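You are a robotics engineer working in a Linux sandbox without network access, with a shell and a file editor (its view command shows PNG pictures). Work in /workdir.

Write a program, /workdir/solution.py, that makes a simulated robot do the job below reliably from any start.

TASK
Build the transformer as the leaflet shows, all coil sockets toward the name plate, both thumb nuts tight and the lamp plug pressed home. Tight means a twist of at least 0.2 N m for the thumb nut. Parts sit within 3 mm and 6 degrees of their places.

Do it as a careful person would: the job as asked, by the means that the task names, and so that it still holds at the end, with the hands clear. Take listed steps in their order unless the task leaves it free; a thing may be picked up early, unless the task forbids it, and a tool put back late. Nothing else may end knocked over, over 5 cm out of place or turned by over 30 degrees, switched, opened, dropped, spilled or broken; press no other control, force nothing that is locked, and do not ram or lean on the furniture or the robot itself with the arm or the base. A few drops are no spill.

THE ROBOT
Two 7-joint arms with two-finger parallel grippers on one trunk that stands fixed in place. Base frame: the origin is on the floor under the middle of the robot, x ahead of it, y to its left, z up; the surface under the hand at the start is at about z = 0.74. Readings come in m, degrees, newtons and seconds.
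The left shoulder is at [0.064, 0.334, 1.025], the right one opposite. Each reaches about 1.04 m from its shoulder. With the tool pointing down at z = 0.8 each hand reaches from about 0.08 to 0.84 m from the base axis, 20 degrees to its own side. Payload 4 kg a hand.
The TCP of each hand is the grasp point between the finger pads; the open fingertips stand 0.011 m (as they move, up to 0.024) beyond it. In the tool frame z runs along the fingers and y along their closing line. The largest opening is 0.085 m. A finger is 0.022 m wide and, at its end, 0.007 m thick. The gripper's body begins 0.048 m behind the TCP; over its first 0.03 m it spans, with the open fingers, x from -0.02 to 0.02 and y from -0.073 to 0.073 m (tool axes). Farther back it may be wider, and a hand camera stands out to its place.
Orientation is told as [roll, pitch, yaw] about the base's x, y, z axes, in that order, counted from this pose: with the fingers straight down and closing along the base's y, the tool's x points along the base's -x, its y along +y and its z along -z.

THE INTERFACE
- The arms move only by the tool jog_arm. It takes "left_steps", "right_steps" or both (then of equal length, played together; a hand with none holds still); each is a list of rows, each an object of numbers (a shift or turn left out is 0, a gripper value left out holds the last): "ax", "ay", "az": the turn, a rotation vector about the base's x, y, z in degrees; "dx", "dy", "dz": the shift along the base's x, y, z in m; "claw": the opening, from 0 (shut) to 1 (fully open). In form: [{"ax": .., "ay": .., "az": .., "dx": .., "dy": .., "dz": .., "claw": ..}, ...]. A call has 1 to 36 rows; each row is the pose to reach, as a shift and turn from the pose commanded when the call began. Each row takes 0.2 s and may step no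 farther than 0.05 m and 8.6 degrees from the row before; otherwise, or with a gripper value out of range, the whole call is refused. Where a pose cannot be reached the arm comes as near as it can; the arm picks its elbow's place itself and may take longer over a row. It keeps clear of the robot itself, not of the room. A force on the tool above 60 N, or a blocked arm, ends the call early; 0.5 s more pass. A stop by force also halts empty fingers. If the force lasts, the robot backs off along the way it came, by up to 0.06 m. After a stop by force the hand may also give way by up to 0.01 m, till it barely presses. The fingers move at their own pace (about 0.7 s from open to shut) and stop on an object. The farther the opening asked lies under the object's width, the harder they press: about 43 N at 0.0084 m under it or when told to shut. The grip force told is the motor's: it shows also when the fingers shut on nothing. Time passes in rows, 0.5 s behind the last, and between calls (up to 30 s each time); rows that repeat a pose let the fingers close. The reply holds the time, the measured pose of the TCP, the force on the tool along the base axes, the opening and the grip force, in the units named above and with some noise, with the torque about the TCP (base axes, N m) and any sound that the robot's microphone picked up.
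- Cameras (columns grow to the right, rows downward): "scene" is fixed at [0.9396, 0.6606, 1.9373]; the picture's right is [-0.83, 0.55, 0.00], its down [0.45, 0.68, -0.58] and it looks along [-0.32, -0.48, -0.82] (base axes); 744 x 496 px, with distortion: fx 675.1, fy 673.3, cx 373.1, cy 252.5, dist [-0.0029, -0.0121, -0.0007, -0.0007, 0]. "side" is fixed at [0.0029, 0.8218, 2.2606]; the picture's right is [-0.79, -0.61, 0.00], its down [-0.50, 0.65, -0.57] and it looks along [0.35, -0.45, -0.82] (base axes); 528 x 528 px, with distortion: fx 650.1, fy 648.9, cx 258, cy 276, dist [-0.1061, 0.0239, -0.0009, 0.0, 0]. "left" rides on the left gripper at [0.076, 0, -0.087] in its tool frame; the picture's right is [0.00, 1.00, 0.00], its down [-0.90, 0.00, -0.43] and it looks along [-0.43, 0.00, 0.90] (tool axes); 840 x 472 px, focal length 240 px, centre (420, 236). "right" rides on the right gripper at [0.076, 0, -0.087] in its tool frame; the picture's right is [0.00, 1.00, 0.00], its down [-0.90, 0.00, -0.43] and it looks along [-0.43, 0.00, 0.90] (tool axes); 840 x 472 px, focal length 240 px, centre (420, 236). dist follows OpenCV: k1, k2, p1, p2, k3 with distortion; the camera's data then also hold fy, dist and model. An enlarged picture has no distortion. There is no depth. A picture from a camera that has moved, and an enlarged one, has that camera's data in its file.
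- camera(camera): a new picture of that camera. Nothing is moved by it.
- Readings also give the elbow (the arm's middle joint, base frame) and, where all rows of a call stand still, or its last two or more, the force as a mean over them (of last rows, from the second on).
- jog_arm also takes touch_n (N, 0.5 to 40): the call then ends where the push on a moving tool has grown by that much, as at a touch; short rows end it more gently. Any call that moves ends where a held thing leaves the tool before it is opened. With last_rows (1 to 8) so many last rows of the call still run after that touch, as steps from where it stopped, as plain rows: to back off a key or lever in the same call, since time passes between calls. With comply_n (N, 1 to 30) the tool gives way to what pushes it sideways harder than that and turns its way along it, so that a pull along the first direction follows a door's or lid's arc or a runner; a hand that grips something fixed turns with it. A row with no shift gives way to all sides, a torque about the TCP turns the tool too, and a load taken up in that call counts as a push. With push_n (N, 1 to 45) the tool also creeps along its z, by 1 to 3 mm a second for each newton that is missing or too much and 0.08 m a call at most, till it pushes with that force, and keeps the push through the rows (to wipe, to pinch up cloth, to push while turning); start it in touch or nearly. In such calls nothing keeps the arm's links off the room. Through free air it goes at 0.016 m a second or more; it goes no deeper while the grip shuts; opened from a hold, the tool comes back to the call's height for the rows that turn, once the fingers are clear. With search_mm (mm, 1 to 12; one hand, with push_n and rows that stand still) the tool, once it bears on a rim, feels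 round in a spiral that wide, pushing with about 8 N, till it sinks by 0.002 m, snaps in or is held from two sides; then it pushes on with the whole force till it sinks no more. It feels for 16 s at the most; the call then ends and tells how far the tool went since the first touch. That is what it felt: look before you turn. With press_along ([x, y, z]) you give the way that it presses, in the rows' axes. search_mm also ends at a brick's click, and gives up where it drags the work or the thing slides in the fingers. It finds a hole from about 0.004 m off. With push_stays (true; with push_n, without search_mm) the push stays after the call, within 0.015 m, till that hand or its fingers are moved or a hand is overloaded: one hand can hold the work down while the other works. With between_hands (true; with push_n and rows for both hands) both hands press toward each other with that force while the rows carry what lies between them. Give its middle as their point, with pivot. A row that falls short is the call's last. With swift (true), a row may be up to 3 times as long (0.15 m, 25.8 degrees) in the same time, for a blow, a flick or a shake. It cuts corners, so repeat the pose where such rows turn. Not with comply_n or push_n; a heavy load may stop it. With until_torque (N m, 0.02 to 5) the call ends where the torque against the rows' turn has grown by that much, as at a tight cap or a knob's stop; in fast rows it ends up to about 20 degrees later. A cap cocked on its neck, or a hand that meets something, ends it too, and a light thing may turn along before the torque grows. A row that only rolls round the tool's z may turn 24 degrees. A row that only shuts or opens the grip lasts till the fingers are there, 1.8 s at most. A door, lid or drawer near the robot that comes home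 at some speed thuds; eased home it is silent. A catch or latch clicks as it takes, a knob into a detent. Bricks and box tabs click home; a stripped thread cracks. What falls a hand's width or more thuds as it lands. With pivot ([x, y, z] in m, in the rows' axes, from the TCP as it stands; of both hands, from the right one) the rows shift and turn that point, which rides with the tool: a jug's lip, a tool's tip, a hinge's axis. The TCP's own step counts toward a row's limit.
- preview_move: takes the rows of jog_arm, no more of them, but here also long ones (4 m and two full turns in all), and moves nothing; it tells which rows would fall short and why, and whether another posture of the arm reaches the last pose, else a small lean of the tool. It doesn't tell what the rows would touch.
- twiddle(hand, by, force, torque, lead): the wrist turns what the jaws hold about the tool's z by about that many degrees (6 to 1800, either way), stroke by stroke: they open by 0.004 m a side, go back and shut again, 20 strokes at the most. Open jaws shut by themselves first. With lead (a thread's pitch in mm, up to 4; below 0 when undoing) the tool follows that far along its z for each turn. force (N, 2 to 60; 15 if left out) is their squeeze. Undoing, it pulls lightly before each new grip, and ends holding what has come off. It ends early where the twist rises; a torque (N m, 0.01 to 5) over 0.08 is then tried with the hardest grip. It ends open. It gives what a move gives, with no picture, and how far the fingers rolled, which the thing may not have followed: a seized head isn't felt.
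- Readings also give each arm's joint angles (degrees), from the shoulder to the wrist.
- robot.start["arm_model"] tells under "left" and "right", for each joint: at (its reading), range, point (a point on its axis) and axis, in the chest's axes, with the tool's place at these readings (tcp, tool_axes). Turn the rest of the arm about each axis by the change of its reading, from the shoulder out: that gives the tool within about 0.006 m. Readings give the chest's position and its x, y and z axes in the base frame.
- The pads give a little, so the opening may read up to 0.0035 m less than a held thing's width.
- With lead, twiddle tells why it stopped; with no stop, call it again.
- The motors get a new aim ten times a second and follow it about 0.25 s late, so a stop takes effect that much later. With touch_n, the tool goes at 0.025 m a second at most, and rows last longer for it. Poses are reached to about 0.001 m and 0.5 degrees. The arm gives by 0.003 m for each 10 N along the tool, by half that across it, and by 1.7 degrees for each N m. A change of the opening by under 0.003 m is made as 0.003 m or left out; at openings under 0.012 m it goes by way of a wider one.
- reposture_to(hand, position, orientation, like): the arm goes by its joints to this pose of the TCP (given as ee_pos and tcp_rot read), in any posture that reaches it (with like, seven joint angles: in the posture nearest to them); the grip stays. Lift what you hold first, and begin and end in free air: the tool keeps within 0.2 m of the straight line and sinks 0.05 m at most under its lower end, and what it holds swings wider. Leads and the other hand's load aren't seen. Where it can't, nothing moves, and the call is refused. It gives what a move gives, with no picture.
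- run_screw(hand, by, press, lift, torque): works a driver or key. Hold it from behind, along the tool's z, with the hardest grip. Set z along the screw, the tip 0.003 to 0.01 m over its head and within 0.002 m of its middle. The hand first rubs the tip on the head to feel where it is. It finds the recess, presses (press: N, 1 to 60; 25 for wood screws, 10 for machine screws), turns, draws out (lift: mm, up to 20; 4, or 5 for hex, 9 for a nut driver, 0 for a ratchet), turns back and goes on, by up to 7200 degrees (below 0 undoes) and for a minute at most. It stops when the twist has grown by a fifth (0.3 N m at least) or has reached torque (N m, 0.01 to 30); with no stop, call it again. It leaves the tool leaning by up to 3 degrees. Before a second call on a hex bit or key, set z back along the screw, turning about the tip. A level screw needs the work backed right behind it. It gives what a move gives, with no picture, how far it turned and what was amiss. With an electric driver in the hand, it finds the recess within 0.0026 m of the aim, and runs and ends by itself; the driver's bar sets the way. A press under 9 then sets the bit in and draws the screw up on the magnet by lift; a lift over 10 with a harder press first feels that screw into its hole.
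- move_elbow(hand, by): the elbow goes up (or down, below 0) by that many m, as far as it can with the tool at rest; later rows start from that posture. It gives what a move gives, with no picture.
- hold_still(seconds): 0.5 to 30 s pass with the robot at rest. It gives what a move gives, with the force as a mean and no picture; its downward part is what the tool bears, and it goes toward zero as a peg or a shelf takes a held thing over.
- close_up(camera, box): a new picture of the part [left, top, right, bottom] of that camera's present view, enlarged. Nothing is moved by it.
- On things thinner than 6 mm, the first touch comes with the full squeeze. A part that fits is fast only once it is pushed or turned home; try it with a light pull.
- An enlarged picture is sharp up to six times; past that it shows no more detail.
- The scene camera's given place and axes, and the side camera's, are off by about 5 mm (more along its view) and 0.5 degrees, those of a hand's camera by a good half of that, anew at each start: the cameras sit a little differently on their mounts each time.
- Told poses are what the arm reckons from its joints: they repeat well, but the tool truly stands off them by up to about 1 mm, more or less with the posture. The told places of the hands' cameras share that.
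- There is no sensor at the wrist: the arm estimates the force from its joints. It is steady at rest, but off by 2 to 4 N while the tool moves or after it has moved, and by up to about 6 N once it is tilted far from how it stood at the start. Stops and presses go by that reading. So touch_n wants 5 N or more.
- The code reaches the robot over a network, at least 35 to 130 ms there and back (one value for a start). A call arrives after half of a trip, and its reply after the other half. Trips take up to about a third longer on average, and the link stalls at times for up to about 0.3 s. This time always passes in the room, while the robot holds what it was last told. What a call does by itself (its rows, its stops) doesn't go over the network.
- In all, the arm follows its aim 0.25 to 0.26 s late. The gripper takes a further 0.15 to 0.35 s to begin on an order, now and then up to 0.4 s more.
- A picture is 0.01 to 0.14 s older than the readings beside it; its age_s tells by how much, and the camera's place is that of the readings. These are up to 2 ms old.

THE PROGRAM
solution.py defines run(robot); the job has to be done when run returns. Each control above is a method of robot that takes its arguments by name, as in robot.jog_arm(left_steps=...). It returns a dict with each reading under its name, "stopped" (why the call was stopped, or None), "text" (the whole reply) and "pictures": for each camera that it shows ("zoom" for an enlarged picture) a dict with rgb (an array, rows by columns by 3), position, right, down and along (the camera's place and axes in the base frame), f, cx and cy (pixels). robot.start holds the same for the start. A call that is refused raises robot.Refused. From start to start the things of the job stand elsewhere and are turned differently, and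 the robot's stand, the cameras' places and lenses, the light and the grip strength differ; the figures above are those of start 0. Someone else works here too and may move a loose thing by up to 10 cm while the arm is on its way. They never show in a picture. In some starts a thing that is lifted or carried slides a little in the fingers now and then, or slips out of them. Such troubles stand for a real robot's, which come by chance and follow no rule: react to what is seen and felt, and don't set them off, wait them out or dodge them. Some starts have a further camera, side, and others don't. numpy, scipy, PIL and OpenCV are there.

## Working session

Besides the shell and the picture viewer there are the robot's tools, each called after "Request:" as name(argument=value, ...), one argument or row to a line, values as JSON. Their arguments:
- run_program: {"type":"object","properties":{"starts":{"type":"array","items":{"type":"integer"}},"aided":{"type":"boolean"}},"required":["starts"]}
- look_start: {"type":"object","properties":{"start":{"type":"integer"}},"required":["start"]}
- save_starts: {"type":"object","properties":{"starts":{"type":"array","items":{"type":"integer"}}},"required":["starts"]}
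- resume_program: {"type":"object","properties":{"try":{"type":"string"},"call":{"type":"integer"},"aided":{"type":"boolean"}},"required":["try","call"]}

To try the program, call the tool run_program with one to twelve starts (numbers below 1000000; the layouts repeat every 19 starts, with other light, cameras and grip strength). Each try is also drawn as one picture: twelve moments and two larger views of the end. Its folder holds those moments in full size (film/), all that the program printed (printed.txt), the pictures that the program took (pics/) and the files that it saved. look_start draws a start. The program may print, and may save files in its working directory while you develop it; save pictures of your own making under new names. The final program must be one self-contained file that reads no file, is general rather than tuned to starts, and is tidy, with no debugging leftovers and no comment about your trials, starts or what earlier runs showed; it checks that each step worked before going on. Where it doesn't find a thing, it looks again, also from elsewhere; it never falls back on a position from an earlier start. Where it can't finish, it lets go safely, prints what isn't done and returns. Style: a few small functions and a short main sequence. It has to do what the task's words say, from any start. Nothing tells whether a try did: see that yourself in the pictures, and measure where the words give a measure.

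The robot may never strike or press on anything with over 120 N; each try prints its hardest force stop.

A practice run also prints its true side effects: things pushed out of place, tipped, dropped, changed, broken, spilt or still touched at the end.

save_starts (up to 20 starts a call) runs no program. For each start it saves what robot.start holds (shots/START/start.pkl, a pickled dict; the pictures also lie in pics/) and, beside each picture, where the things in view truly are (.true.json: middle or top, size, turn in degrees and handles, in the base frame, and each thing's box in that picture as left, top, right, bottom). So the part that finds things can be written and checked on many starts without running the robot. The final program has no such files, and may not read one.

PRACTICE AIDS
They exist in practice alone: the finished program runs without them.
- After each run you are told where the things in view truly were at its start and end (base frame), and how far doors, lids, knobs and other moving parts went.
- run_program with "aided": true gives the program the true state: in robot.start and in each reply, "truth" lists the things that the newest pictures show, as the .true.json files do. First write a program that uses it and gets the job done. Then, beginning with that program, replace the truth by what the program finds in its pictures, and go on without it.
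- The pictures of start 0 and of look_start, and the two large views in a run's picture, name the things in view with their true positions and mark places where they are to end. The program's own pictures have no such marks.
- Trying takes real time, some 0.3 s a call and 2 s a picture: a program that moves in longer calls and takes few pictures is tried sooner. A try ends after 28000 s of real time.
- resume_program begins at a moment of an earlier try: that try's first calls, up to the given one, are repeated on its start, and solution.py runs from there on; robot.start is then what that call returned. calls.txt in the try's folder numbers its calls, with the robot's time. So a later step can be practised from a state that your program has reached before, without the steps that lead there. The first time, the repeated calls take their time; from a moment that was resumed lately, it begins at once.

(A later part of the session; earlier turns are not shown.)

```bash
cd /workdir; ls dev; cat dev/log.py dev/drop.py dev/build.sh dev/ed.py dev/replay.py dev/sum.sh dev/mkres.py
```

```text
arm.py
arm_ns.py
build.sh
bund.py
cal.py
cal2.py
cal3.py
chk.py
chk2.py
col.py
collect.py
drop.py
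ds.py
e1.py
e10.py
e11.py
e12.py
e13.py
e14.py
e15.py
e16.py
e17.py
e2.py
e3.py
e4.py
e5.py
e6.py
e7.py
e8.py
e9.py
ed.py
elb.py
empty.py
ev1.py
ev2.py
ev3.py
ev4.py
ev5.py
ev6.py
fitbase.py
fitbase2.py
fitdev.py
fitpad.py
fitparts.py
fld.py
fld2.py
geo.py
hold2.py
hold3.py
holds.py
hq.py
lab.py
lab2.py
lf.py
lib0.py
loc.py
loc2.py
log.py
mkres.py
mont.py
one.py
ov.py
pd.py
pd2.py
pl.py
pl2.py
plugfit.py
qq.sh
qs.py
replay.py
resume.sh
seats.py
slips.py
sol.py
st.sh
story.sh
sum.sh
sv.py
svv.py
t_drop.py
t_nut.py
t_six.py
t_stock.py
t_survey.py
t_twist.py
topng.py
tri.py
truth.py
warm.py


# ---- dev logging
import pickle, time, json, warnings; warnings.simplefilter("ignore")
np.set_printoptions(precision=2,suppress=True,linewidth=220)
_LOG=open('log.txt','w'); _N=[0]; _T0=time.time(); _SAVE=[True]
def log(*a):
    print(*a,file=_LOG,flush=True)
def ps(T): return f"{(T[:3,3]*1000).round(1)} {Rotation.from_matrix(T[:3,:3]).as_euler('xyz',degrees=True).round(2)}"
def tp(T): return ps(T@DOWN)
_call=Arm.call
def call(self,control,**k):
    r=_call(self,control,**k); _N[0]+=1
    rows=k.get(self.name+'_steps'); opt={a:b for a,b in k.items() if not a.endswith('_steps') and a not in('like','position','orientation')}
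    extra=[l for l in self.state['text'].split('\n') if not l.startswith(('t:','left_','right_','chest','left joints','right joints','stops so far'))]
    log(f"  #{_N[0]} t{self.state['t']} {self.name[0]} {control[:4]}{len(rows) if rows else ''} {opt or ''} -> {tp(self.pose)} F{self.read('ft_force')} M{self.read('moment')} g{self.gap*1000:.1f}/{self.read('finger_force')} q{self.read('joint angles').round().astype(int).tolist()} L{self.leeway(self.read('elbow')):.2f}",*[e[:150] for e in extra],'|S' if r else '')
    return r
Arm.call=call
_look=Arm.look
def look(self,points=None):
    v=_look(self,points); _N[0]+=1; v.n=_N[0]; log(f"  #{_N[0]} look {self.name} f={v.f:.0f}"); return v
Arm.look=look
def overlay(sight,x,img=None):
    view,shape,place,covers=sight; pose,eye=place(x),view.pose[:3,3]
    img=np.ascontiguousarray(view.rgb[:,:,::-1].astype(np.uint8)) if img is None else img
    seen=np.flatnonzero(shape.seen_from(carry(inv(pose),eye)))
    for cover,at in covers: seen=seen[~cover.hides(carry(inv(at)@pose,shape.points[seen]),carry(inv(at),eye))]
    for u in view.pixels(carry(pose,shape.points[seen])):
        if abs(u).max()<5000: cv2.circle(img,(int(round(u[0]*8)),int(round(u[1]*8))),7,(255,0,255),-1,cv2.LINE_AA,3)
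    return img
def sname(shape):
    for n,v in globals().items():
        if v is shape or isinstance(v,Kind) and v.shape is shape: return n
    return 'X'
_fit=fit; _BEST={}
def fit(sights,spread):
    t=time.time(); x,q=_fit(sights,spread)
    if _QUIET[0]: return x,q
    log(f"     fit {'+'.join(sname(s.shape) for s in sights)} q={q:.2f} x={x} n={len(gather(sights,x,0.5)[0])} {time.time()-t:.1f}s")
    for s in sights:
        key=f"f{getattr(s.view,'n',0):03d}_{sname(s.shape)}"
        if _SAVE[0] and q>=_BEST.get(key,0)-0.03: _BEST[key]=q; cv2.imwrite(key+'.jpg',overlay(s,x),[1,90])
    return x,q

_plan=plan; _D=[0]
def plan(bench,name,pose,rests):
    t=time.time(); _D[0]+=1
    try: r=_plan(bench,name,pose,rests)
    finally: _D[0]-=1
    if not _D[0]: log(f"   plan {name} at {ps(pose)}:",r and f"{r[0].arm.name} w{r[0].width*1000:.0f} {tp(r[0].pose)} -> {tp(r[1]@inv(r[0].hold))}",f"{time.time()-t:.1f}s")
    return r
_fp=find_parts
def find_parts(bench,arm,views,sought=None):
    pickle.dump([(v.rgb.astype(np.uint8),v.f,v.centre,v.hand,v.pose) for v in views]+[arm.base,bench.leaflet,bench.built,sought],open(f'survey{_N[0]}.pkl','wb')); _fp(bench,arm,views,sought)
    log('   found',{n[:7]:(carry(p,STEPS[n].kind.shape.middle)*1000).round().astype(int).tolist() for n,p in bench.loose.items()})

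def print(*a,file=None,flush=False,_p=print):
    if file is None: _p('>>',*a,file=_LOG,flush=True)
    _p(*a,file=file,flush=flush)
_REC=[]
_fit_pose=fit_pose
def fit_pose(views,shape,pose,spread,covers=(),axes=LEVEL):
    r=_fit_pose(views,shape,pose,spread,covers,axes); view=views[0]
    _REC.append(dict(n=view.n,f=view.f,centre=view.centre,hand=view.hand,pose=view.pose,gap=view.gap,shape=sname(shape),guess=pose,spread=spread,covers=[(sname(s),p) for s,p in covers],axes=axes,result=tuple(r),
        more=[dict(n=v.n,f=v.f,centre=v.centre,hand=v.hand,pose=v.pose,gap=v.gap) for v in views[1:]]))
    _ALL.append(r); return r
_ALL=[]; _best_fit=best_fit; _QUIET=[0]
def best_fit(views,shape,guesses,spread,covers=(),axes=LEVEL):
    _ALL.clear(); _QUIET[0]=1; t=time.time()
    try: r=_best_fit(views,shape,guesses,spread,covers,axes)
    finally: _QUIET[0]=0
    other=max([f.evidence for f in _ALL if apart(f.pose,r.pose)[1]>20 or apart(f.pose,r.pose)[0]>.003],default=-999)
    k=[i for i,f in enumerate(_ALL) if f is r][0]
    log(f"     best {sname(shape)} of {len(guesses)} #{k} q={r.quality:.2f} e={r.evidence:.0f}/{other:.0f} {ps(r.pose)} d={(carry(r.pose,shape.middle)-carry(guesses[0],shape.middle))*1000} {time.time()-t:.1f}s")
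    for v in views: cv2.imwrite(f"f{v.n:03d}_{sname(shape)}.jpg",overlay(Sight(v,shape,lambda x:axes@r.pose,[v.fingers,*covers]),0),[1,90])
    pickle.dump(_REC,open('fits.pkl','wb')); return r
_look2=Arm.look
def look(self,points=None):
    v=_look2(self,points); v.gap=self.gap; cv2.imwrite(f'v{v.n:03d}.png',v.rgb[:,:,::-1].astype(np.uint8),[16,1]); return v
Arm.look=look
def checkpoint(b):
    d=dict(arms=[{k:v for k,v in vars(a).items() if k!='robot'} for a in b.arms],bench={k:v for k,v in vars(b).items() if k not in('arms','held')},n=_N[0],
           held=b.held and (b.held[0],b.arms.index(b.held[1].arm),tuple(b.held[1][1:])))
    pickle.dump(d,open(f'ck{_N[0]}.pkl','wb')); log('checkpoint',_N[0])
def restore(robot):
    d=pickle.loads(_CK); b=Bench.__new__(Bench); vars(b).update(d['bench']); b.arms=[]; _N[0]=d['n']
    for v in d['arms']:
        a=Arm.__new__(Arm); vars(a).update(v); a.robot=robot; b.arms.append(a)
        if a.name+'_ee_pos' in robot.start: a.state=robot.start
    b.held=d['held'] and (d['held'][0],Grasp(b.arms[d['held'][1]],*d['held'][2]))
    return b

_bi=build_in
def build_in(b,n):
    log('==',n); checkpoint(b); _bi(b,n); log('built',n,ps(b.built[n]))
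_sis=see_in_seat
def see_in_seat(b,a,n):
    r=_sis(b,a,n); log('   in seat',None if r is None else ps(inv(seat_of(n))@r)); return r

_Bench_init=Bench.__init__; _TR={}
def _binit(self,robot):
    class Spy:
        Refused=robot.Refused; start=robot.start
        def __getattr__(s,k):
            def f(**a):
                r=getattr(robot,k)(**a)
                for t in r.get('truth') or []:
                    if isinstance(t,dict):
                        key=t['name']; val=(tuple(round(c*1000) for c in t.get('centre',())),t.get('yaw'),tuple(round(c*1000) for c in t.get('size',())))
                        if val not in _TR.setdefault(key,set()): _TR[key].add(val); log('       truth',key,*val,{k:v for k,v in t.items() if k not in('name','centre','yaw','size','box')} or '')
                return r
            return f
    _Bench_init(self,Spy())
Bench.__init__=_binit

_cf=colour_field
def colour_field(looks,colour,things,corner):
    t=time.time(); r=_cf(looks,colour,things,corner)
    pickle.dump(dict(views=[dict(n=v.n,f=v.f,centre=v.centre,hand=v.hand,pose=v.pose,gap=v.gap) for v,_,_ in looks],colour=colour,things=[(sname(s),p) for s,p in things],corner=corner),open(f'field{_N[0]}.pkl','wb'))
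    log(f'   field{_N[0]} {colour} views {len(looks)} max {r.max():.2f} {time.time()-t:.1f}s'); return r
_fill=fill
def fill(kind,field,corner):
    shape=kind.shape; t=time.time(); r=_fill(kind,field,corner); log(f'   fill {sname(shape)} n={len(r)} {ps(r[0]@frame(shape.middle))} {time.time()-t:.1f}s'); return r

# ---- dev: let parts go on the way, mostly near the base
_DROP={}; _RNG=[None]; _ARMED=[None]
_hover=hover
def hover(b,name,seat):
    if _RNG[0] is None: _RNG[0]=np.random.default_rng(int(b.arms[0].wide['rgb'].astype(int).sum())%100000+_SEED)
    if name not in _DROP:
        _DROP[name]=1
        if _RNG[0].random()<_P: _ARMED[0]=b
    return _hover(b,name,seat)
_follow=Arm.follow
def follow(self,poses,gap=None):
    b=_ARMED[0]
    if b is None or b.held[1].arm is not self: return _follow(self,poses,gap)
    _ARMED[0]=None; rng=_RNG[0]
    loc=np.array([carry(inv(self.base),p[:3,3]) for p in poses])
    near=np.flatnonzero((abs(loc[:,0]+.007)<.075)&(abs(loc[:,1])<.125))
    k=int(rng.choice(near)) if len(near) and rng.random()<.85 else int(rng.integers(len(poses)))
    k=max(k-2,1); w=b.held[1].width
    if k>22: _follow(self,poses[:k-8],gap); poses=poses[k-8:]; k=8
    start=self.pose; rows=[]
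    for i,p in enumerate(poses[:k+4]+poses[:k+4][-1:]*3):
        m=np.r_[p[:3,3]-start[:3,3],turn_of(p@inv(start))]; rows.append(dict(zip(("dx","dy","dz","ax","ay","az"),m.tolist())))
        if i>=k: rows[-1]['claw']=min(1,(w+.015)/OPEN)
    log('DROP',b.held[0],'at',(carry(inv(self.base),poses[min(k+2,len(poses)-1)][:3,3])*1000).round())
    self.call('jog_arm',**{self.name+'_steps':rows}); self.set_gap(min(OPEN,w+.015))
    raise Setback('dev drop')
Arm.follow=follow
_P=0.5; _SEED=3
#!/bin/bash
cd /workdir; cat src/*.py > solution.py; cp solution.py dev/sol.py
for f in "$@"; do cat dev/$f.py >> solution.py; done
python3 -c "import ast;ast.parse(open('solution.py').read())"
def sub(f,a,b,n=1):
    f='/workdir/'+f; s=open(f).read(); assert s.count(a)==n,(f,a,s.count(a)); open(f,'w').write(s.replace(a,b))
def between(f,a,b,new):
    f='/workdir/'+f; s=open(f).read(); i=s.index(a); j=s.index(b,i) if b else len(s); open(f,'w').write(s[:i]+new+s[j:])
G,K,V,A,B,PL,W='src/1_geometry.py src/2_kit.py src/3_vision.py src/4_arm.py src/5_bench.py src/6_plan.py src/7_work.py'.split()
import pickle,sys,glob,time,collections,numpy as np,cv2
def load(subs=()):
    src=''.join(open(f).read() for f in sorted(glob.glob('/workdir/src/*.py')))
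    for a,b in subs:
        assert a in src,a; src=src.replace(a,b)
    g={'__name__':'sol'}; exec(src,g); return g
def records(pat):
    for d in sorted(glob.glob('/workdir/runs/'+pat)):
        try: R=pickle.load(open(d+'/fits.pkl','rb'))
        except FileNotFoundError: continue
        for r in R: r['dir']=d; yield r
_V={}
def view(g,r):
    key=(r['dir'],r['n'])
    if _V.get('k')!=key:
        T=r['hand']@g['CAMERA']; pic=dict(rgb=cv2.imread(f"{r['dir']}/v{r['n']:03d}.png")[:,:,::-1],f=r['f'],cx=r['centre'][0]+.5,cy=r['centre'][1]+.5,position=T[:3,3],right=T[:3,0],down=T[:3,1],along=T[:3,2])
        _V['k']=key; _V['pic']=pic
    return g['View'](_V['pic'],np.linalg.inv(r['hand'])@r['pose'],r['gap'])
def shape(g,n): s=g[n]; return s.shape if hasattr(s,'colour') else s
def refit(g,r,guess=None,spread=None):
    return g['fit_pose']([view(g,r)],shape(g,r['shape']),r['guess'] if guess is None else guess,r['spread'] if spread is None else spread,[(shape(g,n),p) for n,p in r['covers']],r['axes'])
def delta(g,r,pose,guess=None):
    guess=r['guess'] if guess is None else guess
    m=np.r_[shape(g,r['shape']).middle,1]; return np.r_[(pose@m-guess@m)[:3]*1000,g['turn_of'](pose@np.linalg.inv(guess))]
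#!/bin/bash
for d in /workdir/runs/$1_*; do echo "--- $(basename $d) $(grep -E '^  #.* t[0-9]' $d/log.txt | tail -1 | cut -d' ' -f3-4) built $(grep -c '^built' $d/log.txt)"; grep -E "^>>|\|S" $d/log.txt | grep -v "torque asked" | sed -E 's/ q\[[^]]*\]//; s/ M\[[^]]*\]//; s/the force on the tool changed.*/touch/' | cut -c1-${2:-230}; done
# mkres.py dir ck name : solution.py that goes on from a checkpoint with this part only
import sys,pickle,base64,zlib,subprocess
d=pickle.load(open(f'/workdir/runs/{sys.argv[1]}/ck{sys.argv[2]}.pkl','rb'))
for a in d['arms']: a['state']={k:v for k,v in a['state'].items() if k not in('pictures','truth')}; a['wide']=dict(a['wide'],rgb=a['wide']['rgb']*0)
subprocess.run(['/workdir/dev/build.sh','log'])
open('/workdir/solution.py','a').write(f'''
import zlib,base64
_CK=zlib.decompress(base64.b64decode({base64.b64encode(zlib.compress(pickle.dumps(d)))!r}))
def run(robot):
    b=restore(robot); spy=Bench.__new__(Bench)
    class Spy:
        Refused=robot.Refused; start=robot.start
        def __getattr__(s,k):
            def f(**a):
                r=getattr(robot,k)(**a)
                for t in r.get('truth') or []:
                    val=(tuple(round(c*1000) for c in t.get('centre',())),t.get('yaw'))
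                    if val not in _TR.setdefault(t['name'],set()): _TR[t['name']].add(val); log('       truth',t['name'],*val,{{k:v for k,v in t.items() if k not in('name','centre','yaw','size','box')}})
                return r
            return f
    for a in b.arms: a.robot=Spy()
    for k in ('blanks','misses'): vars(b).setdefault(k,[])
    vars(b).setdefault('trail',b.arms[0].base[:3,3])
    name={sys.argv[3]!r}
    for aside in (None,)+VIEWPOINTS[:{int(sys.argv[4]) if len(sys.argv)>4 else 1}]:
        try:
            if aside: recover(b,name,aside)
            return build_in(b,name)
        except Setback as e: print(e)
''')
```

```bash
cd /workdir; ls runs | tail -30; ls runs/028_start84 | head -20; ls runs/028_start84 | wc -l; du -sh runs; df -h . | tail -1
```

```text
025_start63
025_start64
025_start65
025_start66
025_start67
026_start63
027_start49
027_start50
027_start51
027_start52
027_start53
027_start54
027_start55
027_start56
027_start58
027_start61
027_start64
027_start66
028_start58
028_start80
028_start81
028_start82
028_start83
028_start84
028_start85
028_start86
028_start87
028_start88
028_start89
028_start90
calls.txt
ck105.pkl
ck124.pkl
ck176.pkl
ck245.pkl
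ck269.pkl
ck31.pkl
ck320.pkl
ck370.pkl
ck388.pkl
ck405.pkl
ck441.pkl
ck499.pkl
ck579.pkl
ck60.pkl
ck648.pkl
ck689.pkl
ck718.pkl
f010_PADS.jpg
f011_BASE.jpg
548
20G	runs
/dev/vda        252G   22G   60G  27% /
```

```bash
cd /workdir; ls runs/028_start84/film runs/028_start84/*.png | grep -v '/v[0-9]' | head -30; grep -nE "^==|^built|DROP|^>>|in seat|fill|field" runs/028_start84/log.txt | cut -c1-170 | head -60
```

```text
runs/028_start84/film.png

runs/028_start84/film:
00_0s.png
01_55s.png
02_118s.png
03_199s.png
04_317s.png
05_503s.png
06_774s.png
07_958s.png
08_1189s.png
09_1471s.png
10_1896s.png
11_2320s.png
53:== core
76:DROP core at [ -0.  -1. 169.]
80:>> core: dev drop
97:== core
109:   in seat None
122:   field78 dark views 4 max 1.00 14.1s
123:   fill CORE n=2 [642.   55.  806.2] [0.63 3.14 1.88] 2.2s
173:   in seat [-0.3 -0.7  0.3] [-0.35 -0.18  0.08]
174:built core [-0.3 -0.7 12.3] [-0.35 -0.18  0.08]
175:== red coil
216:   in seat [-0.3 -0.3 -0.1] [0.08 0.12 0.15]
217:built red coil [-0.3 34.7 31.9] [0.08 0.12 0.15]
218:== green coil
240:DROP green coil at [  8. -59. 182.]
245:>> green coil: dev drop
275:   field167 green views 4 max 1.00 11.8s
276:   fill GREEN n=4 [727.5  -4.5 752.2] [-179.52    0.38 -168.31] 2.0s
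287:== green coil
403:   in seat [-0.8 -0.1 -0.5] [ 0.58  0.46 -0.19]
404:built green coil [ -0.8 -35.1  31.5] [ 0.58  0.46 -0.19]
405:== yellow coil
451:   in seat [ 0.2  0.3 -0.1] [ 0.31  0.01 -0.31]
452:built yellow coil [  0.2 -34.7  55.9] [ 0.31  0.01 -0.31]
453:== yoke
468:>> yoke: the yoke isn't in the fingers
497:   field305 dark views 4 max 1.00 6.4s
498:   fill YOKE n=3 [585.3 291.4 749.8] [  -0.15   -0.04 -142.21] 1.2s
515:== yoke
532:DROP yoke at [-17.  92. 186.]
536:>> yoke: dev drop
564:   field355 dark views 4 max 1.00 5.5s
565:   fill YOKE n=4 [613.2 306.7 749.7] [  0.03  -0.16 -40.32] 0.5s
582:== yoke
622:   in seat [ 0.2 -0.3 -0.4] [ 0.09 -0.12 -0.03]
623:built yoke [ 0.2 -0.3 83.6] [ 0.09 -0.12 -0.03]
624:== clamp bar
661:   in seat [ 0.1  0.3 -0.1] [ 0.09 -0.16  0.06]
662:built clamp bar [  0.1   0.3 103.9] [ 0.09 -0.16  0.06]
663:== left nut
703:DROP left nut at [-79.  33. 123.]
707:>> left nut: dev drop
724:== left nut
735:   in seat None
748:   field458 dark views 4 max 0.75 11.2s
749:   fill NUT n=17 [637.  107.1 755.2] [ 179.59    0.28 -142.76] 0.9s
760:   fill NUT n=17 [597.8  10.  755.1] [179.89  -0.8  148.06] 1.0s
771:   fill NUT n=23 [588.4  36.2 778.3] [-90.25  -0.55 -65.45] 1.5s
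782:>> left nut: the left nut isn't seen
798:== left nut
808:   in seat None
821:   field515 dark views 4 max 0.75 8.5s
822:   fill NUT n=14 [645.8 -42.8 759. ] [  87.74  -89.75 -110.85] 0.6s
833:   fill NUT n=22 [598.1  18.  758.8] [-72.96  89.47 121.48] 0.8s
844:   fill NUT n=16 [597.   37.3 781. ] [ 90.27 -30.47 -88.4 ] 1.6s
855:>> left nut: the left nut isn't seen
885:   field570 dark views 4 max 1.00 7.0s
886:   fill NUT n=17 [837.7  13.5 752.1] [-89.63   0.55 -71.15] 0.6s
897:== left nut
1002:   in seat [-0.   0.2  6.2] [ 0.17 -0.8  -0.35]
1020:   in seat [0.2 0.3 0.3] [ 0.6  -1.35 -0.8 ]
```

```bash
cd /workdir; sed -n 275,404p runs/028_start84/log.txt | grep -vE "^  #.* (l|r) (jog|move)" | cut -c1-200 | head -70
```

```text
   field167 green views 4 max 1.00 11.8s
   fill GREEN n=4 [727.5  -4.5 752.2] [-179.52    0.38 -168.31] 2.0s
  #170 look right f=1181
  #172 look right f=880
  #174 look right f=976
  #176 look right f=1146
     best GREEN of 4 #0 q=0.76 e=524/523 [726.2  -5.6 763.6] [-179.81   -0.1  -167.18] d=[ 2.07 -0.44 -0.59] 2.1s
== green coil
checkpoint 176
   plan green coil at [726.2  -5.6 763.6] [-179.81   -0.1  -167.18]: left w55 [728.2   1.  762.6] [  0.   -30.   -77.18] -> [503.2 -28.4 769.7] [-0.   60.19 89.9 ] 1.7s
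  #187 look left f=873
     best GREEN of 4 #0 q=0.84 e=111/69 [725.2  -5.2 763.1] [-179.8    -0.1  -167.22] d=[-0.97  0.37 -0.69] 0.4s
   plan green coil at [725.2  -5.2 763.1] [-179.8    -0.1  -167.22]: left w55 [728.9   1.7 766.6] [ -8.   -30.   -77.22] -> [503.2 -23.7 769.6] [-0.  60.2 89.9] 0.8s
  #191 look left f=953
     best GREEN of 1 #0 q=0.31 e=40/-999 [114.6 717.  763.3] [-179.53   -7.11  -89.94] d=[-0.04 -0.12 -0.09] 0.1s
     best GREEN of 7 #5 q=0.41 e=23/11 [114.6 717.2 744.1] [-179.6    -7.17  -90.04] d=[  0.01   0.05 -19.34] 0.4s
     best GREEN of 7 #1 q=0.41 e=48/31 [120.1 717.5 761.3] [176.71  -7.07 -89.66] d=[ 4.67  0.35 -2.08] 0.4s
       truth green coil (730, -5, 787) 103.0 (48, 55, 24) {'tilt': 0, 'foot_top_z': [0.775, 0.799]}
       truth green coil (668, 7, 877) 75.0 (48, 55, 24) {'tilt': 13, 'foot_top_z': [0.859, 0.895]}
       truth green coil (639, -8, 933) 21.0 (48, 55, 24) {'tilt': 39, 'foot_top_z': [0.907, 0.959]}
       truth green coil (586, -21, 884) -24.0 (48, 55, 24) {'tilt': 61, 'foot_top_z': [0.855, 0.913]}
       truth green coil (547, -31, 827) -48.0 (48, 55, 24) {'tilt': 76, 'foot_top_z': [0.798, 0.855]}
       truth green coil (514, -38, 811) -37.0 (48, 55, 24) {'tilt': 87, 'foot_top_z': [0.785, 0.838]}
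       truth green coil (504, -39, 797) -2.0 (48, 55, 24) {'tilt': 90, 'foot_top_z': [0.771, 0.823]}
       truth green coil (504, -40, 766) 0.0 (48, 55, 24) {'tilt': 90, 'foot_top_z': [0.74, 0.791]}
       truth green coil (506, -40, 764) -7.0 (48, 55, 24) {'tilt': 90, 'foot_top_z': [0.74, 0.788]}
   plan green coil at [506.7 -27.3 763.6] [90.  0.  0.]: left w55 [503.2 -47.4 777.6] [  0. -30.  90.] -> [503.2 -25.4 759.7] [ 0. 60. 90.] 0.3s
  #206 t515.3 l repo {'hand': 'left'} -> [ 480.   199.6 1090.1] [   0.    -0.2 -179.8] F[ 0.3  0.6 -0.9] M[-0.09  0.21 -0.03] g67.2/0.1 q[17, 18, 0, 77, 0, 86, -17] L0.27 
  #210 look left f=894
     best GREEN of 4 #0 q=0.73 e=104/59 [509.2 -27.2 763.2] [89.98  0.01 -6.5 ] d=[ 1.22  0.6  -0.38] 1.2s
   plan green coil at [509.2 -27.2 763.2] [89.98  0.01 -6.5 ]: left w55 [503.5 -46.8 777.2] [ -0.  -30.   83.5] -> [503.2 -25.4 759.7] [-0.   59.98 90.01] 0.7s
       truth green coil (506, -40, 764) 117.0 (48, 55, 24) {'tilt': 90, 'foot_top_z': [0.74, 0.788]}
       truth green coil (506, -40, 764) 145.0 (48, 55, 24) {'tilt': 90, 'foot_top_z': [0.74, 0.788]}
  #214 look left f=859
     best GREEN of 1 #0 q=0.89 e=88/-999 [  30.9 -509.2  763.6] [ 89.79   0.11 -89.95] d=[ 0.18 -0.06  0.23] 0.2s
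     best GREEN of 7 #1 q=0.89 e=94/15 [  30.9 -509.1  763.7] [ 89.9    0.03 -89.96] d=[ 0.14 -0.02  0.33] 1.8s
     best GREEN of 7 #0 q=0.90 e=88/-0 [  31.4 -509.2  763.4] [ 89.71   0.06 -90.  ] d=[ 0.64 -0.09  0.12] 2.4s
       truth green coil (506, -40, 799) 99.0 (48, 55, 24) {'tilt': 90, 'foot_top_z': [0.775, 0.823]}
       truth green coil (504, -40, 793) 90.0 (48, 55, 24) {'tilt': 173, 'foot_top_z': [0.778, 0.808]}
       truth green coil (504, -40, 786) 90.0 (48, 55, 24) {'tilt': 180, 'foot_top_z': [0.774, 0.798]}
       truth green coil (504, -40, 752) 90.0 (48, 55, 24) {'tilt': 180, 'foot_top_z': [0.74, 0.764]}
   plan green coil at [506.7 -39.3 739.6] [0. 0. 0.]: left w55 [503.2 -39.3 763.8] [ 0. -0. 90.] -> [629.9   5.6 795.7] [ 0.13 -0.05 90.13] 0.1s
  #226 t565.0 l repo {'hand': 'left'} -> [ 479.5  200.  1090.1] [   0.     0.  -179.9] F[-0.1  0.9 -0.5] M[-0.22 -0.02 -0.06] g64.0/0.0 q[18, 18, 1, 77, 0, 85, -17] L0.27 
  #229 look left f=953
     best GREEN of 4 #0 q=0.81 e=109/75 [506.5 -39.4 739.4] [ 0.01 -0.    0.2 ] d=[-0.19 -0.02 -0.25] 1.1s
   plan green coil at [506.5 -39.4 739.4] [ 0.01 -0.    0.2 ]: left w55 [503.  -39.4 763.5] [ 0.  -0.  90.2] -> [629.9   5.6 795.7] [ 0.13 -0.04 90.13] 0.2s
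  #233 look left f=848
     best GREEN of 1 #0 q=0.74 e=100/-999 [ -40.1 -506.6  739.6] [ -0.07   0.08 -89.89] d=[ 0.3  -0.21  0.09] 0.2s
     best GREEN of 7 #0 q=0.74 e=100/-5 [ -40.2 -506.6  739.7] [ -0.06   0.1  -89.9 ] d=[ 0.23 -0.2   0.24] 1.7s
     best GREEN of 7 #0 q=0.80 e=91/56 [ -39.5 -506.7  739. ] [  0.29   0.02 -90.  ] d=[ 0.9  -0.25 -0.51] 1.7s
       truth green coil (504, -39, 787) 90.0 (48, 55, 24) {'tilt': 180, 'foot_top_z': [0.775, 0.799]}
       truth green coil (631, 5, 866) 90.0 (48, 55, 24) {'tilt': 180, 'foot_top_z': [0.854, 0.878]}
  #236 look left f=551
     best GREEN of 1 #0 q=0.73 e=89/-999 [   3.4 -633.1  853.7] [ -0.18   0.39 -89.94] d=[ 0.13 -0.04 -0.06] 0.1s
     best GREEN of 7 #1 q=0.73 e=90/-9 [   3.5 -633.1  853.4] [ -0.2    0.36 -89.94] d=[ 0.22 -0.04 -0.28] 0.8s
     best GREEN of 7 #0 q=0.78 e=85/6 [   3.9 -633.   853.1] [ -0.     0.38 -90.06] d=[ 0.62 -0.03 -0.67] 0.5s
     fit BASE+CORE+RED q=0.56 x=[ 0.11 -0.29  0.18 -0.02  0.01 -0.03] n=630 0.3s
       truth green coil (631, 4, 842) 90.0 (48, 55, 24) {'tilt': 180, 'foot_top_z': [0.83, 0.854]}
       truth green coil (631, 5, 784) 90.0 (48, 55, 24) {'tilt': 180, 'foot_top_z': [0.772, 0.796]}
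  #242 look left f=822
     fit BASE+CORE+RED q=0.59 x=[ 0.3  -0.3   0.46 -0.01 -0.01  0.11] n=698 0.6s
  #245 look left f=834
     fit BASE+CORE+RED q=0.61 x=[ 0.72 -0.04  0.39 -0.05  0.04 -0.04] n=474 0.5s
     best GREEN of 11 #1 q=0.75 e=213/115 [632.5   5.5 771.1] [ 0.63  0.59 -0.06] d=[-0.71 -0.21 -0.43] 4.5s
     best GREEN of 11 #0 q=0.73 e=214/113 [632.6   5.4 771.1] [0.32 0.49 0.14] d=[-0.66 -0.25 -0.53] 5.5s
   in seat [-0.8 -0.1 -0.5] [ 0.58  0.46 -0.19]
built green coil [ -0.8 -35.1  31.5] [ 0.58  0.46 -0.19]
```

```bash
cd /workdir; cat dev/mont.py; d=runs/028_start84; python3 dev/mont.py /tmp/m.png 2 s=0.9 $d/v170.png $d/v172.png $d/v174.png $d/v176.png $d/v242.png $d/v245.png
```

```text
import sys
from PIL import Image
# mont.py out cols [r] files...
out=sys.argv[1]; cols=int(sys.argv[2]); fs=sys.argv[3:]; rot=False; sc=1.0
if fs[0]=='r': rot=True; fs=fs[1:]
if fs[0].startswith('s='): sc=float(fs[0][2:]); fs=fs[1:]
ims=[Image.open(f).convert('RGB') for f in fs]
if rot: ims=[i.rotate(180) for i in ims]
if sc!=1: ims=[i.resize((int(i.width*sc),int(i.height*sc)),Image.LANCZOS) for i in ims]
w=max(i.width for i in ims); h=max(i.height for i in ims)
W=Image.new('RGB',(w*cols,h*((len(ims)+cols-1)//cols)))
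for j,im in enumerate(ims): W.paste(im,((j%cols)*w,(j//cols)*h))
W.save(out)
```

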